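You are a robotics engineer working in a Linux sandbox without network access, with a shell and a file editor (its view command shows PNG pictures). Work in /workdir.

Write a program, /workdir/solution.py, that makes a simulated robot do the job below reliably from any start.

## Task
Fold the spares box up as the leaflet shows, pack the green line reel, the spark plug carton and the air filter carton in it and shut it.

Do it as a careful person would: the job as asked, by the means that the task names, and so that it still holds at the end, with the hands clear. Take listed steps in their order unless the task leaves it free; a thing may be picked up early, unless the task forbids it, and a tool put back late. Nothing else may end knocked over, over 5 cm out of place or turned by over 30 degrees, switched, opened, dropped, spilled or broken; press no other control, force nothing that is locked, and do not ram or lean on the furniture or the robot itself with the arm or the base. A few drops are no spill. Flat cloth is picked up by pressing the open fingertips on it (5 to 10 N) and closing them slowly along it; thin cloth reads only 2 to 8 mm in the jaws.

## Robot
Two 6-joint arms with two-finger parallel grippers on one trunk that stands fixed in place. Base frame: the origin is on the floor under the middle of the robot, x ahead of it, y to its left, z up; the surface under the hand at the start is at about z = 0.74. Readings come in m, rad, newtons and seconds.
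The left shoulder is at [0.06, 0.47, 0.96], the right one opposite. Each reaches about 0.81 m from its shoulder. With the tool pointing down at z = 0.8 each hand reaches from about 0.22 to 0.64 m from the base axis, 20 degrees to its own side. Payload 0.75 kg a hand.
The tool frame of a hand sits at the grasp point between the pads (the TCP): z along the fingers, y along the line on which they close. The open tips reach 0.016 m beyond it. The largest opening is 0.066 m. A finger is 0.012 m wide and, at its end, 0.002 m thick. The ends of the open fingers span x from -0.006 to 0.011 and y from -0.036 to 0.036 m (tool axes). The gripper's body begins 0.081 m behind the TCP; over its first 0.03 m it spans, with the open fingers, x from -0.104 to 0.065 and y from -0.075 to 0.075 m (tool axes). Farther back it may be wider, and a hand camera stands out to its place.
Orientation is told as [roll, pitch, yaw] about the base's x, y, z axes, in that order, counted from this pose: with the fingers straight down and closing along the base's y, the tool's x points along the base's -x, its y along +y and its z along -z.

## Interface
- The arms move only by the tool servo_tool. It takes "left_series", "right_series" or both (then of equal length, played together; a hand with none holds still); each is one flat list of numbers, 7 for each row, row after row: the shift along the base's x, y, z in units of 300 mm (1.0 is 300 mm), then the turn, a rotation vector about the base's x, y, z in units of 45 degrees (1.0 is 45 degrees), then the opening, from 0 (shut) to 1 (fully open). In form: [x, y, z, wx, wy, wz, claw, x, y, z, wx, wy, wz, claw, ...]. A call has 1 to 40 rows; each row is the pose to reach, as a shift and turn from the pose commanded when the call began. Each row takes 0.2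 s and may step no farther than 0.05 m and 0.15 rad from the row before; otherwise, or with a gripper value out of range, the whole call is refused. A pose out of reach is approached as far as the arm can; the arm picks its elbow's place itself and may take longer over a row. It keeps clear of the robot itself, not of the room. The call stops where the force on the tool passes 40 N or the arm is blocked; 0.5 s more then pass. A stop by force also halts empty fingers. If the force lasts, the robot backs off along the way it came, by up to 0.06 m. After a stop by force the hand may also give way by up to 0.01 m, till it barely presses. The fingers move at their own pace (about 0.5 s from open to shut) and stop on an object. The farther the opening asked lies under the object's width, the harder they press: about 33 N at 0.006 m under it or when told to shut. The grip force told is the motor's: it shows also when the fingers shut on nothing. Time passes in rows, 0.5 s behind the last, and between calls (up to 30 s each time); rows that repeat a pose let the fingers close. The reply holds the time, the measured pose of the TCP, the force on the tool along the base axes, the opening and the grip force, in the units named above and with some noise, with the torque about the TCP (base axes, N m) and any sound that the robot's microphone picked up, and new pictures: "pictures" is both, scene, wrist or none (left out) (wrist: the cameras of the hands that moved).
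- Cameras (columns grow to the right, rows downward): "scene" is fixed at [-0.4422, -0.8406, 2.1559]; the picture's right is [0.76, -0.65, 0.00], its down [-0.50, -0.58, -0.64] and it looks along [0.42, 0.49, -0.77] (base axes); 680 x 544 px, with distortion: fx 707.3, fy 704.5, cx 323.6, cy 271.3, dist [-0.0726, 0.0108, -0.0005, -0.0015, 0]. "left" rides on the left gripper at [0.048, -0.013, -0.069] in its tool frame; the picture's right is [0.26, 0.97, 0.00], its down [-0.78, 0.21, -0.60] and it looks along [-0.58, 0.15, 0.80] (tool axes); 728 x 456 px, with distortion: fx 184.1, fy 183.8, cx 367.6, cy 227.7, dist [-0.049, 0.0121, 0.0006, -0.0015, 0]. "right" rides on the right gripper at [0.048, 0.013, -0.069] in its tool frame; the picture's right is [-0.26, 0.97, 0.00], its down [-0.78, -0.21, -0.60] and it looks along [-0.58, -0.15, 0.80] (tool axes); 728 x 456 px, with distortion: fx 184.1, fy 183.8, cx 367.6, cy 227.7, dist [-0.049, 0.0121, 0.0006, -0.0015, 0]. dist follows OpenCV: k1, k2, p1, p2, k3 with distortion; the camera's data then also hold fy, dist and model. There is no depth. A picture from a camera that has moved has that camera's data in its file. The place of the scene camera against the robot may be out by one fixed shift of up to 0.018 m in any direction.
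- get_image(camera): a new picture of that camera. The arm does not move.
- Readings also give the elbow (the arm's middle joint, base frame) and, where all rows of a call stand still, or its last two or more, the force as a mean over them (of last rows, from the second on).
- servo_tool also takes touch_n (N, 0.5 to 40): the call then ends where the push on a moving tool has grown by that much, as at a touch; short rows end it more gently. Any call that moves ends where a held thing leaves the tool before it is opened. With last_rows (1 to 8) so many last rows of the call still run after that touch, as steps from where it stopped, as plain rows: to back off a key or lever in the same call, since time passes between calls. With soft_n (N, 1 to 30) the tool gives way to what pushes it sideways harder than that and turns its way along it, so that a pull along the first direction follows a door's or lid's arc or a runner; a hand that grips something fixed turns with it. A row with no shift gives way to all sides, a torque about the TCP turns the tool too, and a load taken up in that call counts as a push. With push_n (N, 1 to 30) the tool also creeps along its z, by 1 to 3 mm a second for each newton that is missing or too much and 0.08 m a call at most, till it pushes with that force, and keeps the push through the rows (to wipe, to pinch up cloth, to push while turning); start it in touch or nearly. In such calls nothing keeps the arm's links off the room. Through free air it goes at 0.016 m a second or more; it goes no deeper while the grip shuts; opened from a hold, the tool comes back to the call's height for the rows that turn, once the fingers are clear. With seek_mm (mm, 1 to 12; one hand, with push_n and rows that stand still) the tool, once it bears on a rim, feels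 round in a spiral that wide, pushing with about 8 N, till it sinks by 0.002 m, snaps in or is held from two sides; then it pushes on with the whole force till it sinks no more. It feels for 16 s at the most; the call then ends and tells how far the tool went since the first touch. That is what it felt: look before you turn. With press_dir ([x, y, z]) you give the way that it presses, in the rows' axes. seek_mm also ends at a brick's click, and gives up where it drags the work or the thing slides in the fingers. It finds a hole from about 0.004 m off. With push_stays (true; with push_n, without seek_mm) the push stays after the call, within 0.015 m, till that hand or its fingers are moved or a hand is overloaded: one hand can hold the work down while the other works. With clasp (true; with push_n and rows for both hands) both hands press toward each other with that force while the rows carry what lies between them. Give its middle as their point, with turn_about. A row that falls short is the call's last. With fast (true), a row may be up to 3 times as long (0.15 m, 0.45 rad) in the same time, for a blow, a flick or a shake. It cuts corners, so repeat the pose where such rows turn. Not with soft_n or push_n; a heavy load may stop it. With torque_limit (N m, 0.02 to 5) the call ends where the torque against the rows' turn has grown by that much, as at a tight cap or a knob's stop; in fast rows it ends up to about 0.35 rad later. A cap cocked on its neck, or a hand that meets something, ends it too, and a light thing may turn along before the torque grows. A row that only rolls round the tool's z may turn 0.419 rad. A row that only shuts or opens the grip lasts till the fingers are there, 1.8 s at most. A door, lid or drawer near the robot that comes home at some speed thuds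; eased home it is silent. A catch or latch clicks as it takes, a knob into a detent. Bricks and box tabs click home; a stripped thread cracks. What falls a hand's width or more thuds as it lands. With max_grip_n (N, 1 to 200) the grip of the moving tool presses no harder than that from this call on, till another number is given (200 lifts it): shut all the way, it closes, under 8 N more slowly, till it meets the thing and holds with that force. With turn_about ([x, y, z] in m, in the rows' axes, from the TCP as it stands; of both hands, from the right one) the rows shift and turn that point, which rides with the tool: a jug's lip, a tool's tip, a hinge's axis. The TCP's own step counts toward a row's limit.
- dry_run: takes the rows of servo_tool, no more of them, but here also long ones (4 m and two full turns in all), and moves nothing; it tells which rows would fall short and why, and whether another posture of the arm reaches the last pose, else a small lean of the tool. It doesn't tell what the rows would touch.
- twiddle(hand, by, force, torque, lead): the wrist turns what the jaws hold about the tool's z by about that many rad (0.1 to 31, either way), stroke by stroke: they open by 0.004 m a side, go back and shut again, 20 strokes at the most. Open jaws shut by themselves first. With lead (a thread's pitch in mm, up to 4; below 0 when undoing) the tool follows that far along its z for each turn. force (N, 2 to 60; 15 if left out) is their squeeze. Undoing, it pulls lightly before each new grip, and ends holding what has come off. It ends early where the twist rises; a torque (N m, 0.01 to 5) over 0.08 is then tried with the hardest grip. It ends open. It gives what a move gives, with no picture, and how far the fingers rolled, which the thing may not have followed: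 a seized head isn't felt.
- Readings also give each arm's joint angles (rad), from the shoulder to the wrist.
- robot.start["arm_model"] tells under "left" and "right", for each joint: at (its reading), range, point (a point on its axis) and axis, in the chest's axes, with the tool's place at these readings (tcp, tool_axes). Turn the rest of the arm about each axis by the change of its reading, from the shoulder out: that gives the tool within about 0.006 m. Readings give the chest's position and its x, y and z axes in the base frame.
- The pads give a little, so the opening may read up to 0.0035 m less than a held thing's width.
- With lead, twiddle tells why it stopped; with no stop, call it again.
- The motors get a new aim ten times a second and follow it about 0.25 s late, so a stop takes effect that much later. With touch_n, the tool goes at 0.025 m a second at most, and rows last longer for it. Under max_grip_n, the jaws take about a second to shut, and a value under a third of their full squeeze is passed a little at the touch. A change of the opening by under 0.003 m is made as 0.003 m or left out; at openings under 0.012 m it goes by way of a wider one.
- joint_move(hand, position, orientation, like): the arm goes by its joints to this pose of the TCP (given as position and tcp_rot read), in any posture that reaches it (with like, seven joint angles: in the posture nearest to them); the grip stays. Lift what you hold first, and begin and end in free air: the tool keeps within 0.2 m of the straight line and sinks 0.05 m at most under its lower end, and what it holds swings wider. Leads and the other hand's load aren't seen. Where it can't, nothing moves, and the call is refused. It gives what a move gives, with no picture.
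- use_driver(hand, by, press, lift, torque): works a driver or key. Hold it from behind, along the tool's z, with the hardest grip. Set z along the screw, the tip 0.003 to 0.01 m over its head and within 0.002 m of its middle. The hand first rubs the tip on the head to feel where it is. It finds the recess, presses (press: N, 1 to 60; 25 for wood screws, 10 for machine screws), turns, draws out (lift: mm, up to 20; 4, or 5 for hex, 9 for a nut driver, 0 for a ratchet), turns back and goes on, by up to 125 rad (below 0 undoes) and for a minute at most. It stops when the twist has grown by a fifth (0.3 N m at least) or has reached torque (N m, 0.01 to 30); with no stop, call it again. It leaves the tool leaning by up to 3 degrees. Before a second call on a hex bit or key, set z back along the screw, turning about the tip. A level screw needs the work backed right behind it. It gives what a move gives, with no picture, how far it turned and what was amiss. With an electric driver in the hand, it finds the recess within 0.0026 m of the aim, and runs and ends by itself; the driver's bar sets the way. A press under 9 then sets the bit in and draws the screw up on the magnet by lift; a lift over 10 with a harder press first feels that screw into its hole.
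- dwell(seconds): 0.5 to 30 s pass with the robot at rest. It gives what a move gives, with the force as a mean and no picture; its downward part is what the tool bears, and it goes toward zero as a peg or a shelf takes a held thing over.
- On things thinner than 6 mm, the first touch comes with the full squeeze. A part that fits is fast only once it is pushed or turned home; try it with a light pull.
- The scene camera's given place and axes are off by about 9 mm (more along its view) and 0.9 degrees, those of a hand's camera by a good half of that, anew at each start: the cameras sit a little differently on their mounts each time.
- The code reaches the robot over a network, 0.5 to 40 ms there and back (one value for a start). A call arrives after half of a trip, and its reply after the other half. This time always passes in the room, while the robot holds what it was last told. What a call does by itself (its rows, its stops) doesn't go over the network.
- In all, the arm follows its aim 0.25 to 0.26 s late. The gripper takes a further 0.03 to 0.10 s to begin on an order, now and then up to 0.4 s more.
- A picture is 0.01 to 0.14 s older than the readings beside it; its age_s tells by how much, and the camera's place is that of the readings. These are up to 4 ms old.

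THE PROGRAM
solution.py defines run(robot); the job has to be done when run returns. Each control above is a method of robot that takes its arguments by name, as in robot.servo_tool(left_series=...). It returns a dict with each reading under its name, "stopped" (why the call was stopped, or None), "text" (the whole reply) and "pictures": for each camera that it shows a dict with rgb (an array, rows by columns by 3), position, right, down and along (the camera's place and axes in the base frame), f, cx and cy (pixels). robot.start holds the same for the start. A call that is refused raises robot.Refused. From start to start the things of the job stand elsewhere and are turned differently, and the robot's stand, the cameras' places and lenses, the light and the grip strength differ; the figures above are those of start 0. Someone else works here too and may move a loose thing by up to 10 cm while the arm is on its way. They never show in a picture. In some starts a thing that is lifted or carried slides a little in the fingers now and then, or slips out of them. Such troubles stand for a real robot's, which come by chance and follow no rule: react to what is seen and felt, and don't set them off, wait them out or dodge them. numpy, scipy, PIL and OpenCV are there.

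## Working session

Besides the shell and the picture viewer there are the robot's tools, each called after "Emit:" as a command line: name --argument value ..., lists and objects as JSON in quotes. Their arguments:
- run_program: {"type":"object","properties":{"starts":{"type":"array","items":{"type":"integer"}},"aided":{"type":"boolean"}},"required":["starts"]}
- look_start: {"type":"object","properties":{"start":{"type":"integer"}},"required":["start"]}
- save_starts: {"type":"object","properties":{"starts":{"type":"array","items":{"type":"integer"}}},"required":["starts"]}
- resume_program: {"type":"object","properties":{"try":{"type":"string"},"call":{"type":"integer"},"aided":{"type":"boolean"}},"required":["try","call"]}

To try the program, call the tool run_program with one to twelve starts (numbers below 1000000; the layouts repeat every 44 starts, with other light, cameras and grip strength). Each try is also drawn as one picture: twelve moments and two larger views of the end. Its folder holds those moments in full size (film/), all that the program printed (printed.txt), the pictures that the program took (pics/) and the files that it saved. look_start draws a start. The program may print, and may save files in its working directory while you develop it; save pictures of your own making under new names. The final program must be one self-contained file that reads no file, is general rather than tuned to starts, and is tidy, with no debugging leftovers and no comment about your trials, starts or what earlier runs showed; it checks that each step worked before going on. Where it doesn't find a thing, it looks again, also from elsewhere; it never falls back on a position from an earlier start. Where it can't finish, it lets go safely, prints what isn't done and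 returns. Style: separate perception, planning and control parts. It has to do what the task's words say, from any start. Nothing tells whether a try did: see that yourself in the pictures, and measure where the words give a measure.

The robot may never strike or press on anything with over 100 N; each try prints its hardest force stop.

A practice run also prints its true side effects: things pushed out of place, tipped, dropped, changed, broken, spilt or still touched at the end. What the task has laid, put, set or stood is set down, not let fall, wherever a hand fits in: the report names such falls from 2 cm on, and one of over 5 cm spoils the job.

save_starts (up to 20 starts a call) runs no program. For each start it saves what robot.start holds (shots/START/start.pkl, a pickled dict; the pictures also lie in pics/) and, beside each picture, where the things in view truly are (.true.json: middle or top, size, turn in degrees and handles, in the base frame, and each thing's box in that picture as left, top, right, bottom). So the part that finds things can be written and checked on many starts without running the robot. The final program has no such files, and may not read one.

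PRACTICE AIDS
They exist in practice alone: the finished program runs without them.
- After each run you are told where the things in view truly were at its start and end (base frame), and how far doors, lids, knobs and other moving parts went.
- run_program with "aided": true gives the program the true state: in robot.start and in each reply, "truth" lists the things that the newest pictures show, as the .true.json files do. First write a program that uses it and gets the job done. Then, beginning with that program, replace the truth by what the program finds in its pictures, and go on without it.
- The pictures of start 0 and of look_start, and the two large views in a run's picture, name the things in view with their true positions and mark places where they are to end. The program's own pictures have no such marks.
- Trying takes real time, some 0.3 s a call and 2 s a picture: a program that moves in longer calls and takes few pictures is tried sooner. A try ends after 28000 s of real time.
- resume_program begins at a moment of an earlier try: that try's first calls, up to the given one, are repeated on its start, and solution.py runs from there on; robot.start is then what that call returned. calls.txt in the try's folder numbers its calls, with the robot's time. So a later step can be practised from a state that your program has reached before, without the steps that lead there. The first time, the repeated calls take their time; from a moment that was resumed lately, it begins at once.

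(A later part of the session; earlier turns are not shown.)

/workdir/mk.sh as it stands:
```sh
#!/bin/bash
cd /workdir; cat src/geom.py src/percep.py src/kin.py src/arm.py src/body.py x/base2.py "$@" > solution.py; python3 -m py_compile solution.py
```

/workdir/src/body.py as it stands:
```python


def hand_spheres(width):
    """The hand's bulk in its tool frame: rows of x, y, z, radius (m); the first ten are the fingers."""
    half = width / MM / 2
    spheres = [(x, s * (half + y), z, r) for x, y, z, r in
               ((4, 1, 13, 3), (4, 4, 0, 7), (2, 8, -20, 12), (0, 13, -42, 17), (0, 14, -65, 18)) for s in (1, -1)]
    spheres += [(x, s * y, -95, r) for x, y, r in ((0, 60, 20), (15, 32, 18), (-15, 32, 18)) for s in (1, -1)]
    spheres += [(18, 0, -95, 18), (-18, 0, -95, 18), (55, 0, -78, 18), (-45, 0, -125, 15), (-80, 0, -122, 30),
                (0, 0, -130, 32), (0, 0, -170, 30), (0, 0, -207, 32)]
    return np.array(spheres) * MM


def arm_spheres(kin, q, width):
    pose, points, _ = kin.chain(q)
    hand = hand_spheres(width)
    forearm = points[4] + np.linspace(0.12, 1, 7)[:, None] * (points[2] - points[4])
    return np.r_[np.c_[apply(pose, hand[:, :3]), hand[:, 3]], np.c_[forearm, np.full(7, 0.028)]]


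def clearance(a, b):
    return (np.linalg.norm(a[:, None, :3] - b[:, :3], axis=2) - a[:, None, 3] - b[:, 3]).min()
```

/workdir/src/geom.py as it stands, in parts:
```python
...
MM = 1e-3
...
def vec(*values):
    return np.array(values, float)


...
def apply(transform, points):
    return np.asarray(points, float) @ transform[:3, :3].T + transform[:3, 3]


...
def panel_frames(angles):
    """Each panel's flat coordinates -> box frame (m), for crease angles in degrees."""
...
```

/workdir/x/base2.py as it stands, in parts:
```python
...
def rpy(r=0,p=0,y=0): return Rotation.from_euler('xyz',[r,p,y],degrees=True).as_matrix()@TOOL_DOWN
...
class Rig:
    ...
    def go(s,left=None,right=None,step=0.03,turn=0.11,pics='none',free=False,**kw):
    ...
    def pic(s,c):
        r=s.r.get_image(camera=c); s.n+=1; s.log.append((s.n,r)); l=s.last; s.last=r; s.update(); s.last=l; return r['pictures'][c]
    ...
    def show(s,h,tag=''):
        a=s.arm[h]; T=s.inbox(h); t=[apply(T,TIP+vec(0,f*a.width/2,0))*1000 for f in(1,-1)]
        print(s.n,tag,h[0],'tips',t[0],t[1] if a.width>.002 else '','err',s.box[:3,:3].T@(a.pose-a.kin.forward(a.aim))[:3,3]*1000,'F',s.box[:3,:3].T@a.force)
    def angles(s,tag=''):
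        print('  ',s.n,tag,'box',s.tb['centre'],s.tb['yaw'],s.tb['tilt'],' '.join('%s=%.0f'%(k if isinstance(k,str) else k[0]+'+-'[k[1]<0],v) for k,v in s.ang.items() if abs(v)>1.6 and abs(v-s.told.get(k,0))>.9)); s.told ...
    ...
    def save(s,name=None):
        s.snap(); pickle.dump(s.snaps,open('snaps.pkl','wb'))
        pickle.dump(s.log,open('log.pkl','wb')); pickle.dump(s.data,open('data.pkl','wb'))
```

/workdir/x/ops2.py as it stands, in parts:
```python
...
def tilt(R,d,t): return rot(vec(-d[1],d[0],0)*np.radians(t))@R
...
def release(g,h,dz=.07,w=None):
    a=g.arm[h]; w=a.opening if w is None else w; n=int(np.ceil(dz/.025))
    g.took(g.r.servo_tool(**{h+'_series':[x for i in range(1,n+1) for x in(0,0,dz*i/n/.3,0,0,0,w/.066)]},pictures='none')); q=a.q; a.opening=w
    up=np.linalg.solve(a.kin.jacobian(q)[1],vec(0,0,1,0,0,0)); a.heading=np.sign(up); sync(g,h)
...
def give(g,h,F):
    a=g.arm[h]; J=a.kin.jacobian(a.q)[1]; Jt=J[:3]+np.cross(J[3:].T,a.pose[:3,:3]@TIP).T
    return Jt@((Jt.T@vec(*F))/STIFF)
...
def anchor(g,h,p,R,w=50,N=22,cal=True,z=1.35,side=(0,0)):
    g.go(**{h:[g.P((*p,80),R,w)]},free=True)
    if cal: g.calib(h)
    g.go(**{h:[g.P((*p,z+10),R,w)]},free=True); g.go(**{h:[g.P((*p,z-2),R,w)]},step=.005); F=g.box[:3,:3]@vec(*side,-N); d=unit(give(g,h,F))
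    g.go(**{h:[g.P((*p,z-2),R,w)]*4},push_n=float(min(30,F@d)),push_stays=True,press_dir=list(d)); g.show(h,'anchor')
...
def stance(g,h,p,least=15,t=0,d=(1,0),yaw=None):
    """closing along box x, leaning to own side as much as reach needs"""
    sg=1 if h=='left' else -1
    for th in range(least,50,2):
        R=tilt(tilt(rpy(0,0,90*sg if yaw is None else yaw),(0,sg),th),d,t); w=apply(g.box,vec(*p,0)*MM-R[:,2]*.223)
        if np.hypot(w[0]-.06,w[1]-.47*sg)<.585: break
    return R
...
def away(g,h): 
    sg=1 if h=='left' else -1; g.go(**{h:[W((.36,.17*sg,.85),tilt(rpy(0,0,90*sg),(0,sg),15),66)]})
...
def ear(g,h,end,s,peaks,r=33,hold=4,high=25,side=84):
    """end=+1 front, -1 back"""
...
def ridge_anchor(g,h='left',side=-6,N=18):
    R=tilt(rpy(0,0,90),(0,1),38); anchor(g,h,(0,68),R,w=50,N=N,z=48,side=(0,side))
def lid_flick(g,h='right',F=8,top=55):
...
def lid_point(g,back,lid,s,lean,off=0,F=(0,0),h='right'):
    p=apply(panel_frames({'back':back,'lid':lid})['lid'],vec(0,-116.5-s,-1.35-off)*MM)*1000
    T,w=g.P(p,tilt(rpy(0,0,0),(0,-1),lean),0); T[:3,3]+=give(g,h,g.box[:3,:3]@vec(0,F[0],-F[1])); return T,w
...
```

```bash
cd /workdir
cat >> x/ops2.py <<'E'
def back_up(g,h='right'):
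    P=lambda *a,**k: lid_point(g,*a,**k)
    def B(b,r,lean,F=0,Fr=0):
        a=np.radians(b); T,w=g.P(apply(panel_frames({'back':b})['back'],vec(0,-71.6-r,-2.5)*MM)*1000,tilt(rpy(0,0,0),(0,-1),lean),0)
        T[:3,3]+=give(g,h,g.box[:3,:3]@vec(0,F*np.sin(a)+Fr*np.cos(a),F*np.cos(a)-Fr*np.sin(a))); return T,w
    b,l=g.ang['back'],g.ang['lid']; g.go(**{h:[P(b,l,160,35,-20),P(b,l,155,45,20)]},free=True)
    g.go(right=[P(0,22,120,45,14),P(0,35,115,45,6),P(0,50,110,45),P(8,58,100,48)],step=.015,pics='wrist'); g.show(h); g.angles()
    g.go(right=[P(12,63,60,48),P(12,66,25,48)],step=.012,pics='wrist'); g.show(h); g.angles()
    g.go(right=[P(14,66,3,48),B(14,43,48,0,3)],step=.006,pics='wrist'); g.show(h); g.angles()
    for bs in((22,30,38,46),(54,62,70),(78,86,92)):
        g.go(right=[B(b,41,48-max(0,b-40)*.25,1+b/20,4*(1-b/90)) for b in bs],step=.008,pics='wrist'); g.show(h); g.angles()
    g.r.dwell(seconds=4); g.go(right=[B(b,38,40) for b in(80,65,50,40)]+[(g.P((0,-140,45),tilt(rpy(0,0,0),(0,-1),40),0))],step=.012,pics='wrist'); g.angles('set')
E
cat > x/e17.py <<'E'
def run(robot):
  g=Rig(robot,8,'053_start8'); h='right'
  try:
    for s in(1,-1):
        away(g,'right'); anchor(g,'left',(-25*s,13),stance(g,'left',(0,15),25),w=40,N=20); ear(g,'right',-1,s,(168,),r=42,high=30,side=89); release(g,'left')
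    ridge_anchor(g); lid_flick(g); back_up(g); g.pic('scene')
  finally: g.save()
E
./mk.sh x/ops2.py x/e17.py
```

```text
(no output)
```

Emit:
resume_program --try "053_start8" --call 388 --aided true

```text
start 8: the program ran to its end; ended at 593 s after 58 calls; force stops 0; side effects: spares box front is still touched; picture: runs/057_start8/film.png
truly, at the start (base frame, m): spares box middle [0.425, -0.163, 0.741], turned -169.0 degrees; green line reel middle [0.348, 0.196, 0.749], turned -109.0 degrees; spares box inside top [0.425, -0.165, 0.743], turned -169.0 degrees; spark plug carton middle [0.446, 0.175, 0.749], turned -116.0 degrees; air filter carton middle [0.539, 0.202, 0.748], turned -74.0 degrees; spares box inner wall middle [0.397, -0.02, 0.741], turned to 0.0 degrees (shut 90.0, open 0.0); spares box right side middle [0.323, -0.183, 0.741], turned to 0.0 degrees (shut 90.0, open 0.0); spares box right front ear middle [0.304, -0.088, 0.741], turned to -0.0 degrees (shut 90.0, open 0.0); spares box wall top middle [0.402, -0.045, 0.741], turned to -0.0 degrees (shut 90.0, open 0.0); spares box front wall middle [0.407, -0.071, 0.741], turned to -0.0 degrees (shut 90.0, open 0.0); spares box right back ear middle [0.341, -0.275, 0.741], turned to 0.0 degrees (shut 90.0, open 0.0); spares box left front ear middle [0.509, -0.048, 0.741], turned to -0.0 degrees (shut 90.0, open 0.0); spares box back wall middle [0.443, -0.256, 0.741], turned to -0.0 degrees (shut 90.0, open 0.0); spares box left side middle [0.527, -0.143, 0.741], turned to 0.0 degrees (shut 90.0, open 0.0); spares box right lid wing middle [0.369, -0.364, 0.741], turned to 0.0 degrees (shut 90.0, open 0.0); spares box left back ear middle [0.545, -0.235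, 0.741], turned to 0.0 degrees (shut 90.0, open 0.0)
truly, at the end (base frame, m): spares box middle [0.372, 0.046, 0.741], turned -178.0 degrees; green line reel middle [0.268, 0.31, 0.749], turned -109.0 degrees; spares box inside top [0.372, 0.044, 0.743], turned -178.0 degrees; spark plug carton middle [0.343, 0.301, 0.749], turned -89.0 degrees; air filter carton middle [0.42, 0.288, 0.748], turned -89.0 degrees; spares box wall top middle [0.37, 0.113, 0.787], turned to 88.3 degrees (shut 90.0, open 0.0); spares box front wall middle [0.37, 0.117, 0.764], turned to 90.6 degrees (shut 90.0, open 0.0); spares box inner wall middle [0.371, 0.11, 0.764], turned to 90.7 degrees (shut 90.0, open 0.0); spares box right front ear middle [0.317, 0.112, 0.764], turned to 90.3 degrees (shut 90.0, open 0.0); spares box lid middle [0.375, -0.057, 0.842], turned to 40.1 degrees (shut 90.0, open 0.0); spares box back wall middle [0.375, -0.041, 0.759], turned to 48.7 degrees (shut 90.0, open 0.0); spares box left back ear middle [0.43, -0.019, 0.763], turned to 93.6 degrees (shut 90.0, open 0.0); spares box right back ear middle [0.318, -0.023, 0.764], turned to 93.4 degrees (shut 90.0, open 0.0); spares box left lid wing middle [0.448, -0.038, 0.845], turned to 100.8 degrees (shut 90.0, open 0.0); spares box right lid wing middle [0.301, -0.043, 0.845], turned to 100.9 degrees (shut 90.0, open 0.0); spares box left side middle [0.453, 0.048, 0.764], turned to 91.7 degrees (shut 90.0, open 0.0)
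truly, parts that move: spares box inner wall turns from 90 (shut) to 0 (open) degrees: 0 at the start, 0 to 90.7 on the way, 90.7 at the end; spares box right side turns from 90 (shut) to 0 (open) degrees: 0 at the start, 0 to 89.3 on the way, 89.2 at the end; spares box right front ear turns from 90 (shut) to 0 (open) degrees: -0 at the start, -0 to 90.3 on the way, 90.3 at the end; spares box wall top turns from 90 (shut) to 0 (open) degrees: -0 at the start, -0 to 88.4 on the way, 88.3 at the end; spares box front wall turns from 90 (shut) to 0 (open) degrees: -0 at the start, -0 to 90.6 on the way, 90.6 at the end; spares box right back ear turns from 90 (shut) to 0 (open) degrees: 0 at the start, -12.1 to 160.6 on the way, 93.4 at the end; spares box left front ear turns from 90 (shut) to 0 (open) degrees: -0 at the start, -0 to 90.2 on the way, 90.2 at the end; spares box back wall turns from 90 (shut) to 0 (open) degrees: -0 at the start, -0.2 to 90.7 on the way, 48.7 at the end
resumed 487.1 487.1
6 anchor l tips [-40.5   6.7   5.2] [-1.5  7.1  6.2] err [ 3.7 -5.8  6.1] F [ 2.7 -2.6 16.1]
   NEAR 13 2
13  r tips [ 70.  -35.   31.2] [ 66.4 -35.8  31.3] err [-3.6 -4.5  1.2] F [ -8.8 -14.7   8.2]
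   13 e168 w 3.6 box [0.375, 0.029, 0.741] 175.0 0 back ear+=160 side+=91 flap=101
   NEAR 14 11
   14 set box [0.376, 0.031, 0.742] 176.0 0 back ear+=94
22 anchor l tips [10.   5.8  7.5] [51.2  6.4  8.5] err [ 5.3 -6.6  8.2] F [ 0.4 -1.6 14.1]
   NEAR 29 3
29  r tips [-65.6 -35.2  29.2] [-62.9 -35.9  29.3] err [ 9.5 -7.  -1. ] F [4.5 2.2 3.2]
   29 e168 w 2.7 box [0.374, 0.036, 0.741] 178.0 0 back ear-=160
   NEAR 30 3
   30 set box [0.374, 0.036, 0.742] 178.0 0 back ear-=93
37 anchor l tips [-23.2  67.7  48.7] [27.  68.7 49.1] err [1.7 0.3 2.6] F [ 1.1  4.8 14.9]
43 pre r tips [   3.1 -186.2   26.4] [   2.3 -248.1    4. ] err [  8.5 -11.7   1.6] F [ -2.1 -11.3   3.1]
   44 top box [0.368, 0.043, 0.741] 179.0 0 front=90 lid=53 flap=111
   45 set box [0.368, 0.043, 0.741] 179.0 0 lid=22 flap=102
47  r tips [   0.8 -159.6   96.5]  err [ 0.8 -1.7 -0.6] F [-2.5 -3.6  1. ]
   47  box [0.368, 0.043, 0.741] 179.0 0 back=10 lid=53
48  r tips [   6.3 -127.6   38. ]  err [ 7.  -4.6  4.5] F [-5.8 -9.5 10.5]
   48  box [0.369, 0.044, 0.741] 179.0 0 lid=70
49  r tips [   0.6 -112.2    7.4]  err [ 3.7 -2.2 -1.4] F [-2.2 -5.9  3.6]
   49  box [0.369, 0.044, 0.741] 179.0 0 back=6 lid=79
50  r tips [  -1.5 -108.3   21.1]  err [  4.  -12.5  -9.9] F [ -2.7 -12.   -2.2]
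   50  box [0.37, 0.044, 0.741] 180.0 0 back=25 lid=62
51  r tips [ -2.4 -88.6  40.4]  err [ 6.5 -6.5 -1. ] F [-0.6 -5.8 -0.6]
   51  box [0.372, 0.046, 0.741] -178.0 0 back=65 lid=40
52  r tips [ -2.7 -72.8  40.1]  err [ 3.9 -9.5 -4.4] F [ -4.3 -11.    1.7]
   52  box [0.372, 0.046, 0.741] -178.0 0 back=91
   53 set box [0.372, 0.046, 0.741] -178.0 0 back=49
```

```bash
cd /workdir; ls; ls src x runs; wc -l src/* x/*.py; cat mk.sh
```

```text
__pycache__
lib.py
mk.sh
pics
rect.py
runs
shots
solution.py
src
start0
summ.py
t1.py
t10.py
t11.py
t12.py
t13.py
t14.py
t2.py
t3.py
t4.py
t5.py
t6.py
t7.py
t8.py
t9.py
tools.py
tri.py
v
x
runs:
004_start4
005_start4
006_start4
006_start9
007_start4
008_start4
009_start4
010_start15
011_start4
012_start4
013_start8
014_start8
015_start8
016_start8
017_start8
018_start8
019_start8
020_start8
021_start8
022_start8
023_start8
024_start8
025_start8
026_start8
027_start8
028_start8
029_start8
030_start8
031_start8
032_start8
033_start8
034_start8
035_start8
036_start8
037_start8
038_start8
039_start8
040_start8
041_start8
042_start8
043_start8
044_start8
045_start8
046_start8
047_start8
048_start8
049_start8
050_start8
051_start8
052_start8
053_start8
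054_start8
055_start8
056_start8
057_start8

src:
arm.py
body.py
geom.py
kin.py
percep.py

x:
base.py
base2.py
e1.py
e10.py
e11.py
e12.py
e13.py
e14.py
e15.py
e16.py
e17.py
e2.py
e3.py
e4.py
e5.py
e6.py
e7.py
e8.py
e9.py
ops.py
ops2.py
   54 src/arm.py
   22 src/body.py
   90 src/geom.py
   50 src/kin.py
  200 src/percep.py
   55 x/base.py
  126 x/base2.py
   21 x/e1.py
   12 x/e10.py
    9 x/e11.py
    8 x/e12.py
    9 x/e13.py
   10 x/e14.py
    5 x/e15.py
    7 x/e16.py
    7 x/e17.py
   21 x/e2.py
   15 x/e3.py
   21 x/e4.py
   19 x/e5.py
   10 x/e6.py
   23 x/e7.py
   11 x/e8.py
   11 x/e9.py
   85 x/ops.py
  197 x/ops2.py
 1098 total
#!/bin/bash
cd /workdir; cat src/geom.py src/percep.py src/kin.py src/arm.py src/body.py x/base2.py "$@" > solution.py; python3 -m py_compile solution.py
```

```bash
cd /workdir; cat src/geom.py src/kin.py src/arm.py src/body.py
```

```text
import numpy as np
import cv2
from scipy.spatial.transform import Rotation

MM = 1e-3
UP = np.array([0., 0., 1.])


def vec(*values):
    return np.array(values, float)


def unit(v):
    return v / np.linalg.norm(v)


def rot(rotvec):
    return cv2.Rodrigues(np.asarray(rotvec, float))[0]


def rotvec(matrix):
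    return Rotation.from_matrix(matrix).as_rotvec()


def frame(rotation=np.eye(3), origin=(0, 0, 0)):
    out = np.eye(4)
    out[:3, :3], out[:3, 3] = rotation, origin
    return out


def apply(transform, points):
    return np.asarray(points, float) @ transform[:3, :3].T + transform[:3, 3]


def inverse(transform):
    return frame(transform[:3, :3].T, -transform[:3, :3].T @ transform[:3, 3])


def turn_about(point, rotation_vector):
    rotation = rot(rotation_vector)
    return frame(rotation, point - rotation @ point)


# The blank, in mm: x across, y towards the front wall, z up from the card's mid-plane.
CARD = 2.7


def both_halves(half):
    return half + [(-x, y) for x, y in reversed(half)]


def blank_panels():
    """name -> (parent, point on the crease, direction away from the crease, outline)."""
    panels = {
        'base': (None, None, None, both_halves([(81.5, -71.6), (81.5, 71.6)])),
        'front': ('base', (0, 71.6), (0, 1), both_halves([(83, 71.6), (83, 115.5), (79, 115.5), (79, 116.5)])),
        'top': ('front', (0, 116.5), (0, 1), both_halves([(79, 116.5), (79, 123.5)])),
        'inner': ('top', (0, 123.5), (0, 1), both_halves(
            [(79, 123.5), (76.5, 165), (62, 165), (60.5, 168), (30.5, 168), (29, 165)])),
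        'back': ('base', (0, -71.6), (0, -1), both_halves([(83, -116.5), (83, -71.6)])),
        'lid': ('back', (0, -116.5), (0, -1), both_halves([(79, -249.5), (79, -243), (77, -243), (77, -116.5)])),
        'flap': ('lid', (0, -249.5), (0, -1), both_halves([(61.5, -286.3), (73, -249.5)])),
    }
    for s in (1, -1):
        def mirror(points):
            return [(s * x, y) for x, y in points][::s]
        panels['side', s] = ('base', (s * 81.5, 0), (s, 0), mirror(
            [(81.5, -68.3), (127, -68.3), (127, 68.3), (81.5, 68.3)]))
        panels['front ear', s] = (('side', s), (0, 68.3), (0, 1), mirror(
            [(85, 68.3), (126, 68.3), (126, 106), (116, 126.3), (85, 126.3)]))
        panels['back ear', s] = (('side', s), (0, -68.3), (0, -1), mirror(
            [(85, -120.3), (116, -120.3), (126, -100), (126, -68.3), (85, -68.3)]))
        panels['wing', s] = ('lid', (s * 77, 0), (s, 0), mirror(
            [(77, -243), (115, -228), (115, -162), (107.5, -147), (98.5, -135), (88, -126), (77, -122)]))
    return panels


PANELS = blank_panels()


def panel_frames(angles):
    """Each panel's flat coordinates -> box frame (m), for crease angles in degrees."""
    frames = {}
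    for name, (parent, point, away, _) in PANELS.items():
        if parent is None:
            frames[name] = np.eye(4)
        else:
            axis = vec(away[1], -away[0], 0) * np.radians(angles.get(name, 0))
            frames[name] = frames[parent] @ turn_about(vec(*point, 0) * MM, axis)
    return frames


class Kinematics:
    """One arm's six turning joints, from the model that the robot tells."""

    USED = [0, 1, 3, 4, 5, 6]

    def __init__(self, model, chest):
        self.home = np.array(model['at'], float)[self.USED]
        self.limits = np.array(model['range'], float)[self.USED]
        self.points = apply(chest, np.array(model['point'], float)[self.USED])
        self.axes = np.array([chest[:3, :3] @ unit(np.array(model['axis'][i], float)) for i in self.USED])
        u, _, vt = np.linalg.svd(np.array(model['tool_axes'], float).T)
        self.tool = chest @ frame(u @ vt, model['tcp'])
        self.roll_sense = np.sign(self.axes[5] @ self.tool[:3, 2])

    def chain(self, q):
        """The tool's pose, and each joint's point and axis."""
        place, points, axes = np.eye(4), [], []
        for point, axis, change in zip(self.points, self.axes, q - self.home):
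            points.append(apply(place, point))
            axes.append(place[:3, :3] @ axis)
            place = place @ turn_about(point, axis * change)
        return place @ self.tool, np.array(points), np.array(axes)

    def forward(self, q):
        return self.chain(q)[0]

    def jacobian(self, q):
        pose, points, axes = self.chain(q)
        return pose, np.r_[np.cross(axes, pose[:3, 3] - points).T, axes.T]

    def solve(self, target, q):
        """Joint angles near q for the pose, and the distance by which they miss it."""
        for _ in range(40):
            pose, jacobian = self.jacobian(q)
            error = np.r_[target[:3, 3] - pose[:3, 3], rotvec(target[:3, :3] @ pose[:3, :3].T)]
            if np.abs(error).max() < 1e-5:
                break
            step = np.linalg.solve(jacobian.T @ jacobian + 1e-5 * np.eye(6), jacobian.T @ error)
            q = np.clip(q + step / max(1., np.abs(step).max() / 0.4), *self.limits.T)
        return q, np.linalg.norm(error[:3]) + 0.1 * np.linalg.norm(error[3:])

    def posture(self, target, q):
        """Like solve, for a pose that may be turned far about the fingers' axis."""
        across = target[:3, :3].T @ self.forward(q)[:3, :3]
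        roll = np.arctan2(across[1, 0] - across[0, 1], across[0, 0] + across[1, 1]) - self.roll_sense * q[5]
        q = self.solve(target @ frame(rot(UP * roll)), np.r_[q[:5], 0])[0]
        q[5] = (q[5] - self.roll_sense * roll + np.pi) % (2 * np.pi) - np.pi
        return self.solve(target, np.clip(q, *self.limits.T))


TOOL_DOWN = np.diag([-1., 1., -1.])
FULL_OPENING = 0.066


def between(a, b, share):
    turn = rotvec(b[:3, :3] @ a[:3, :3].T)
    return frame(rot(turn * share) @ a[:3, :3], a[:3, 3] + (b[:3, 3] - a[:3, 3]) * share)


def gap(a, b):
    return np.linalg.norm(b[:3, 3] - a[:3, 3]), np.linalg.norm(rotvec(b[:3, :3] @ a[:3, :3].T))


class Arm:
    """Turns wanted poses into commands that make up for the joints' friction and sag."""

    SLACK = vec(5, 10.5, 8, 3.3, 2.6, 6.3) * 1e-3

    def __init__(self, name, start):
        self.name = name
        chest = frame(np.array(start['chest axes'], float).T, start['chest position'])
        self.kin = Kinematics(start['arm_model'][name], chest)
        self.read(start)
        self.command, self.aim = self.pose.copy(), self.q.copy()
        self.heading, self.sag = np.zeros(6), vec(0, -10, -4, 0, 0, 0) * 1e-3
        self.opening = min(self.width, FULL_OPENING)

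    def read(self, reply):
        turn = Rotation.from_euler('xyz', reply[self.name + '_tcp_rot']).as_matrix()
        self.pose = frame(turn @ TOOL_DOWN, reply[self.name + '_position'])
        self.q = self.kin.solve(self.pose, np.array(reply[self.name + '_joint angles'])[self.kin.USED])[0]
        self.width = reply[self.name + '_width']
        self.force = np.array(reply[self.name + '_contact_force'])

    def rows(self, joints, openings):
        """For each wanted posture: the pose to command, the opening, the posture and the joints' headings."""
        out, last, heading = [], self.aim, self.heading
        for q, opening in zip(joints, openings):
            heading = np.clip(heading + (q - last) / 1.5e-3, -1, 1)
            out.append((self.kin.forward(q + self.sag + self.SLACK * heading), opening, q, heading))
            last = q
        return out

    def learn_sag(self, before):
        """After a move through free air: joints that slid, or stuck short of their aim, tell their sag."""
        error = self.q - self.aim
        telling = ((self.q - before) * self.heading > 1.5e-3) | (error * self.heading < 0)
        self.sag -= 0.5 * telling * (np.abs(self.heading) > 0.9) * np.clip(error, -0.02, 0.02)

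    def rebase(self):
        """The next rows start from where the joints are, with no direction of travel."""
        self.aim, self.heading = self.q.copy(), np.zeros(6)


def hand_spheres(width):
    """The hand's bulk in its tool frame: rows of x, y, z, radius (m); the first ten are the fingers."""
    half = width / MM / 2
    spheres = [(x, s * (half + y), z, r) for x, y, z, r in
               ((4, 1, 13, 3), (4, 4, 0, 7), (2, 8, -20, 12), (0, 13, -42, 17), (0, 14, -65, 18)) for s in (1, -1)]
    spheres += [(x, s * y, -95, r) for x, y, r in ((0, 60, 20), (15, 32, 18), (-15, 32, 18)) for s in (1, -1)]
    spheres += [(18, 0, -95, 18), (-18, 0, -95, 18), (55, 0, -78, 18), (-45, 0, -125, 15), (-80, 0, -122, 30),
                (0, 0, -130, 32), (0, 0, -170, 30), (0, 0, -207, 32)]
    return np.array(spheres) * MM


def arm_spheres(kin, q, width):
    pose, points, _ = kin.chain(q)
    hand = hand_spheres(width)
    forearm = points[4] + np.linspace(0.12, 1, 7)[:, None] * (points[2] - points[4])
    return np.r_[np.c_[apply(pose, hand[:, :3]), hand[:, 3]], np.c_[forearm, np.full(7, 0.028)]]


def clearance(a, b):
    return (np.linalg.norm(a[:, None, :3] - b[:, :3], axis=2) - a[:, None, 3] - b[:, 3]).min()
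```

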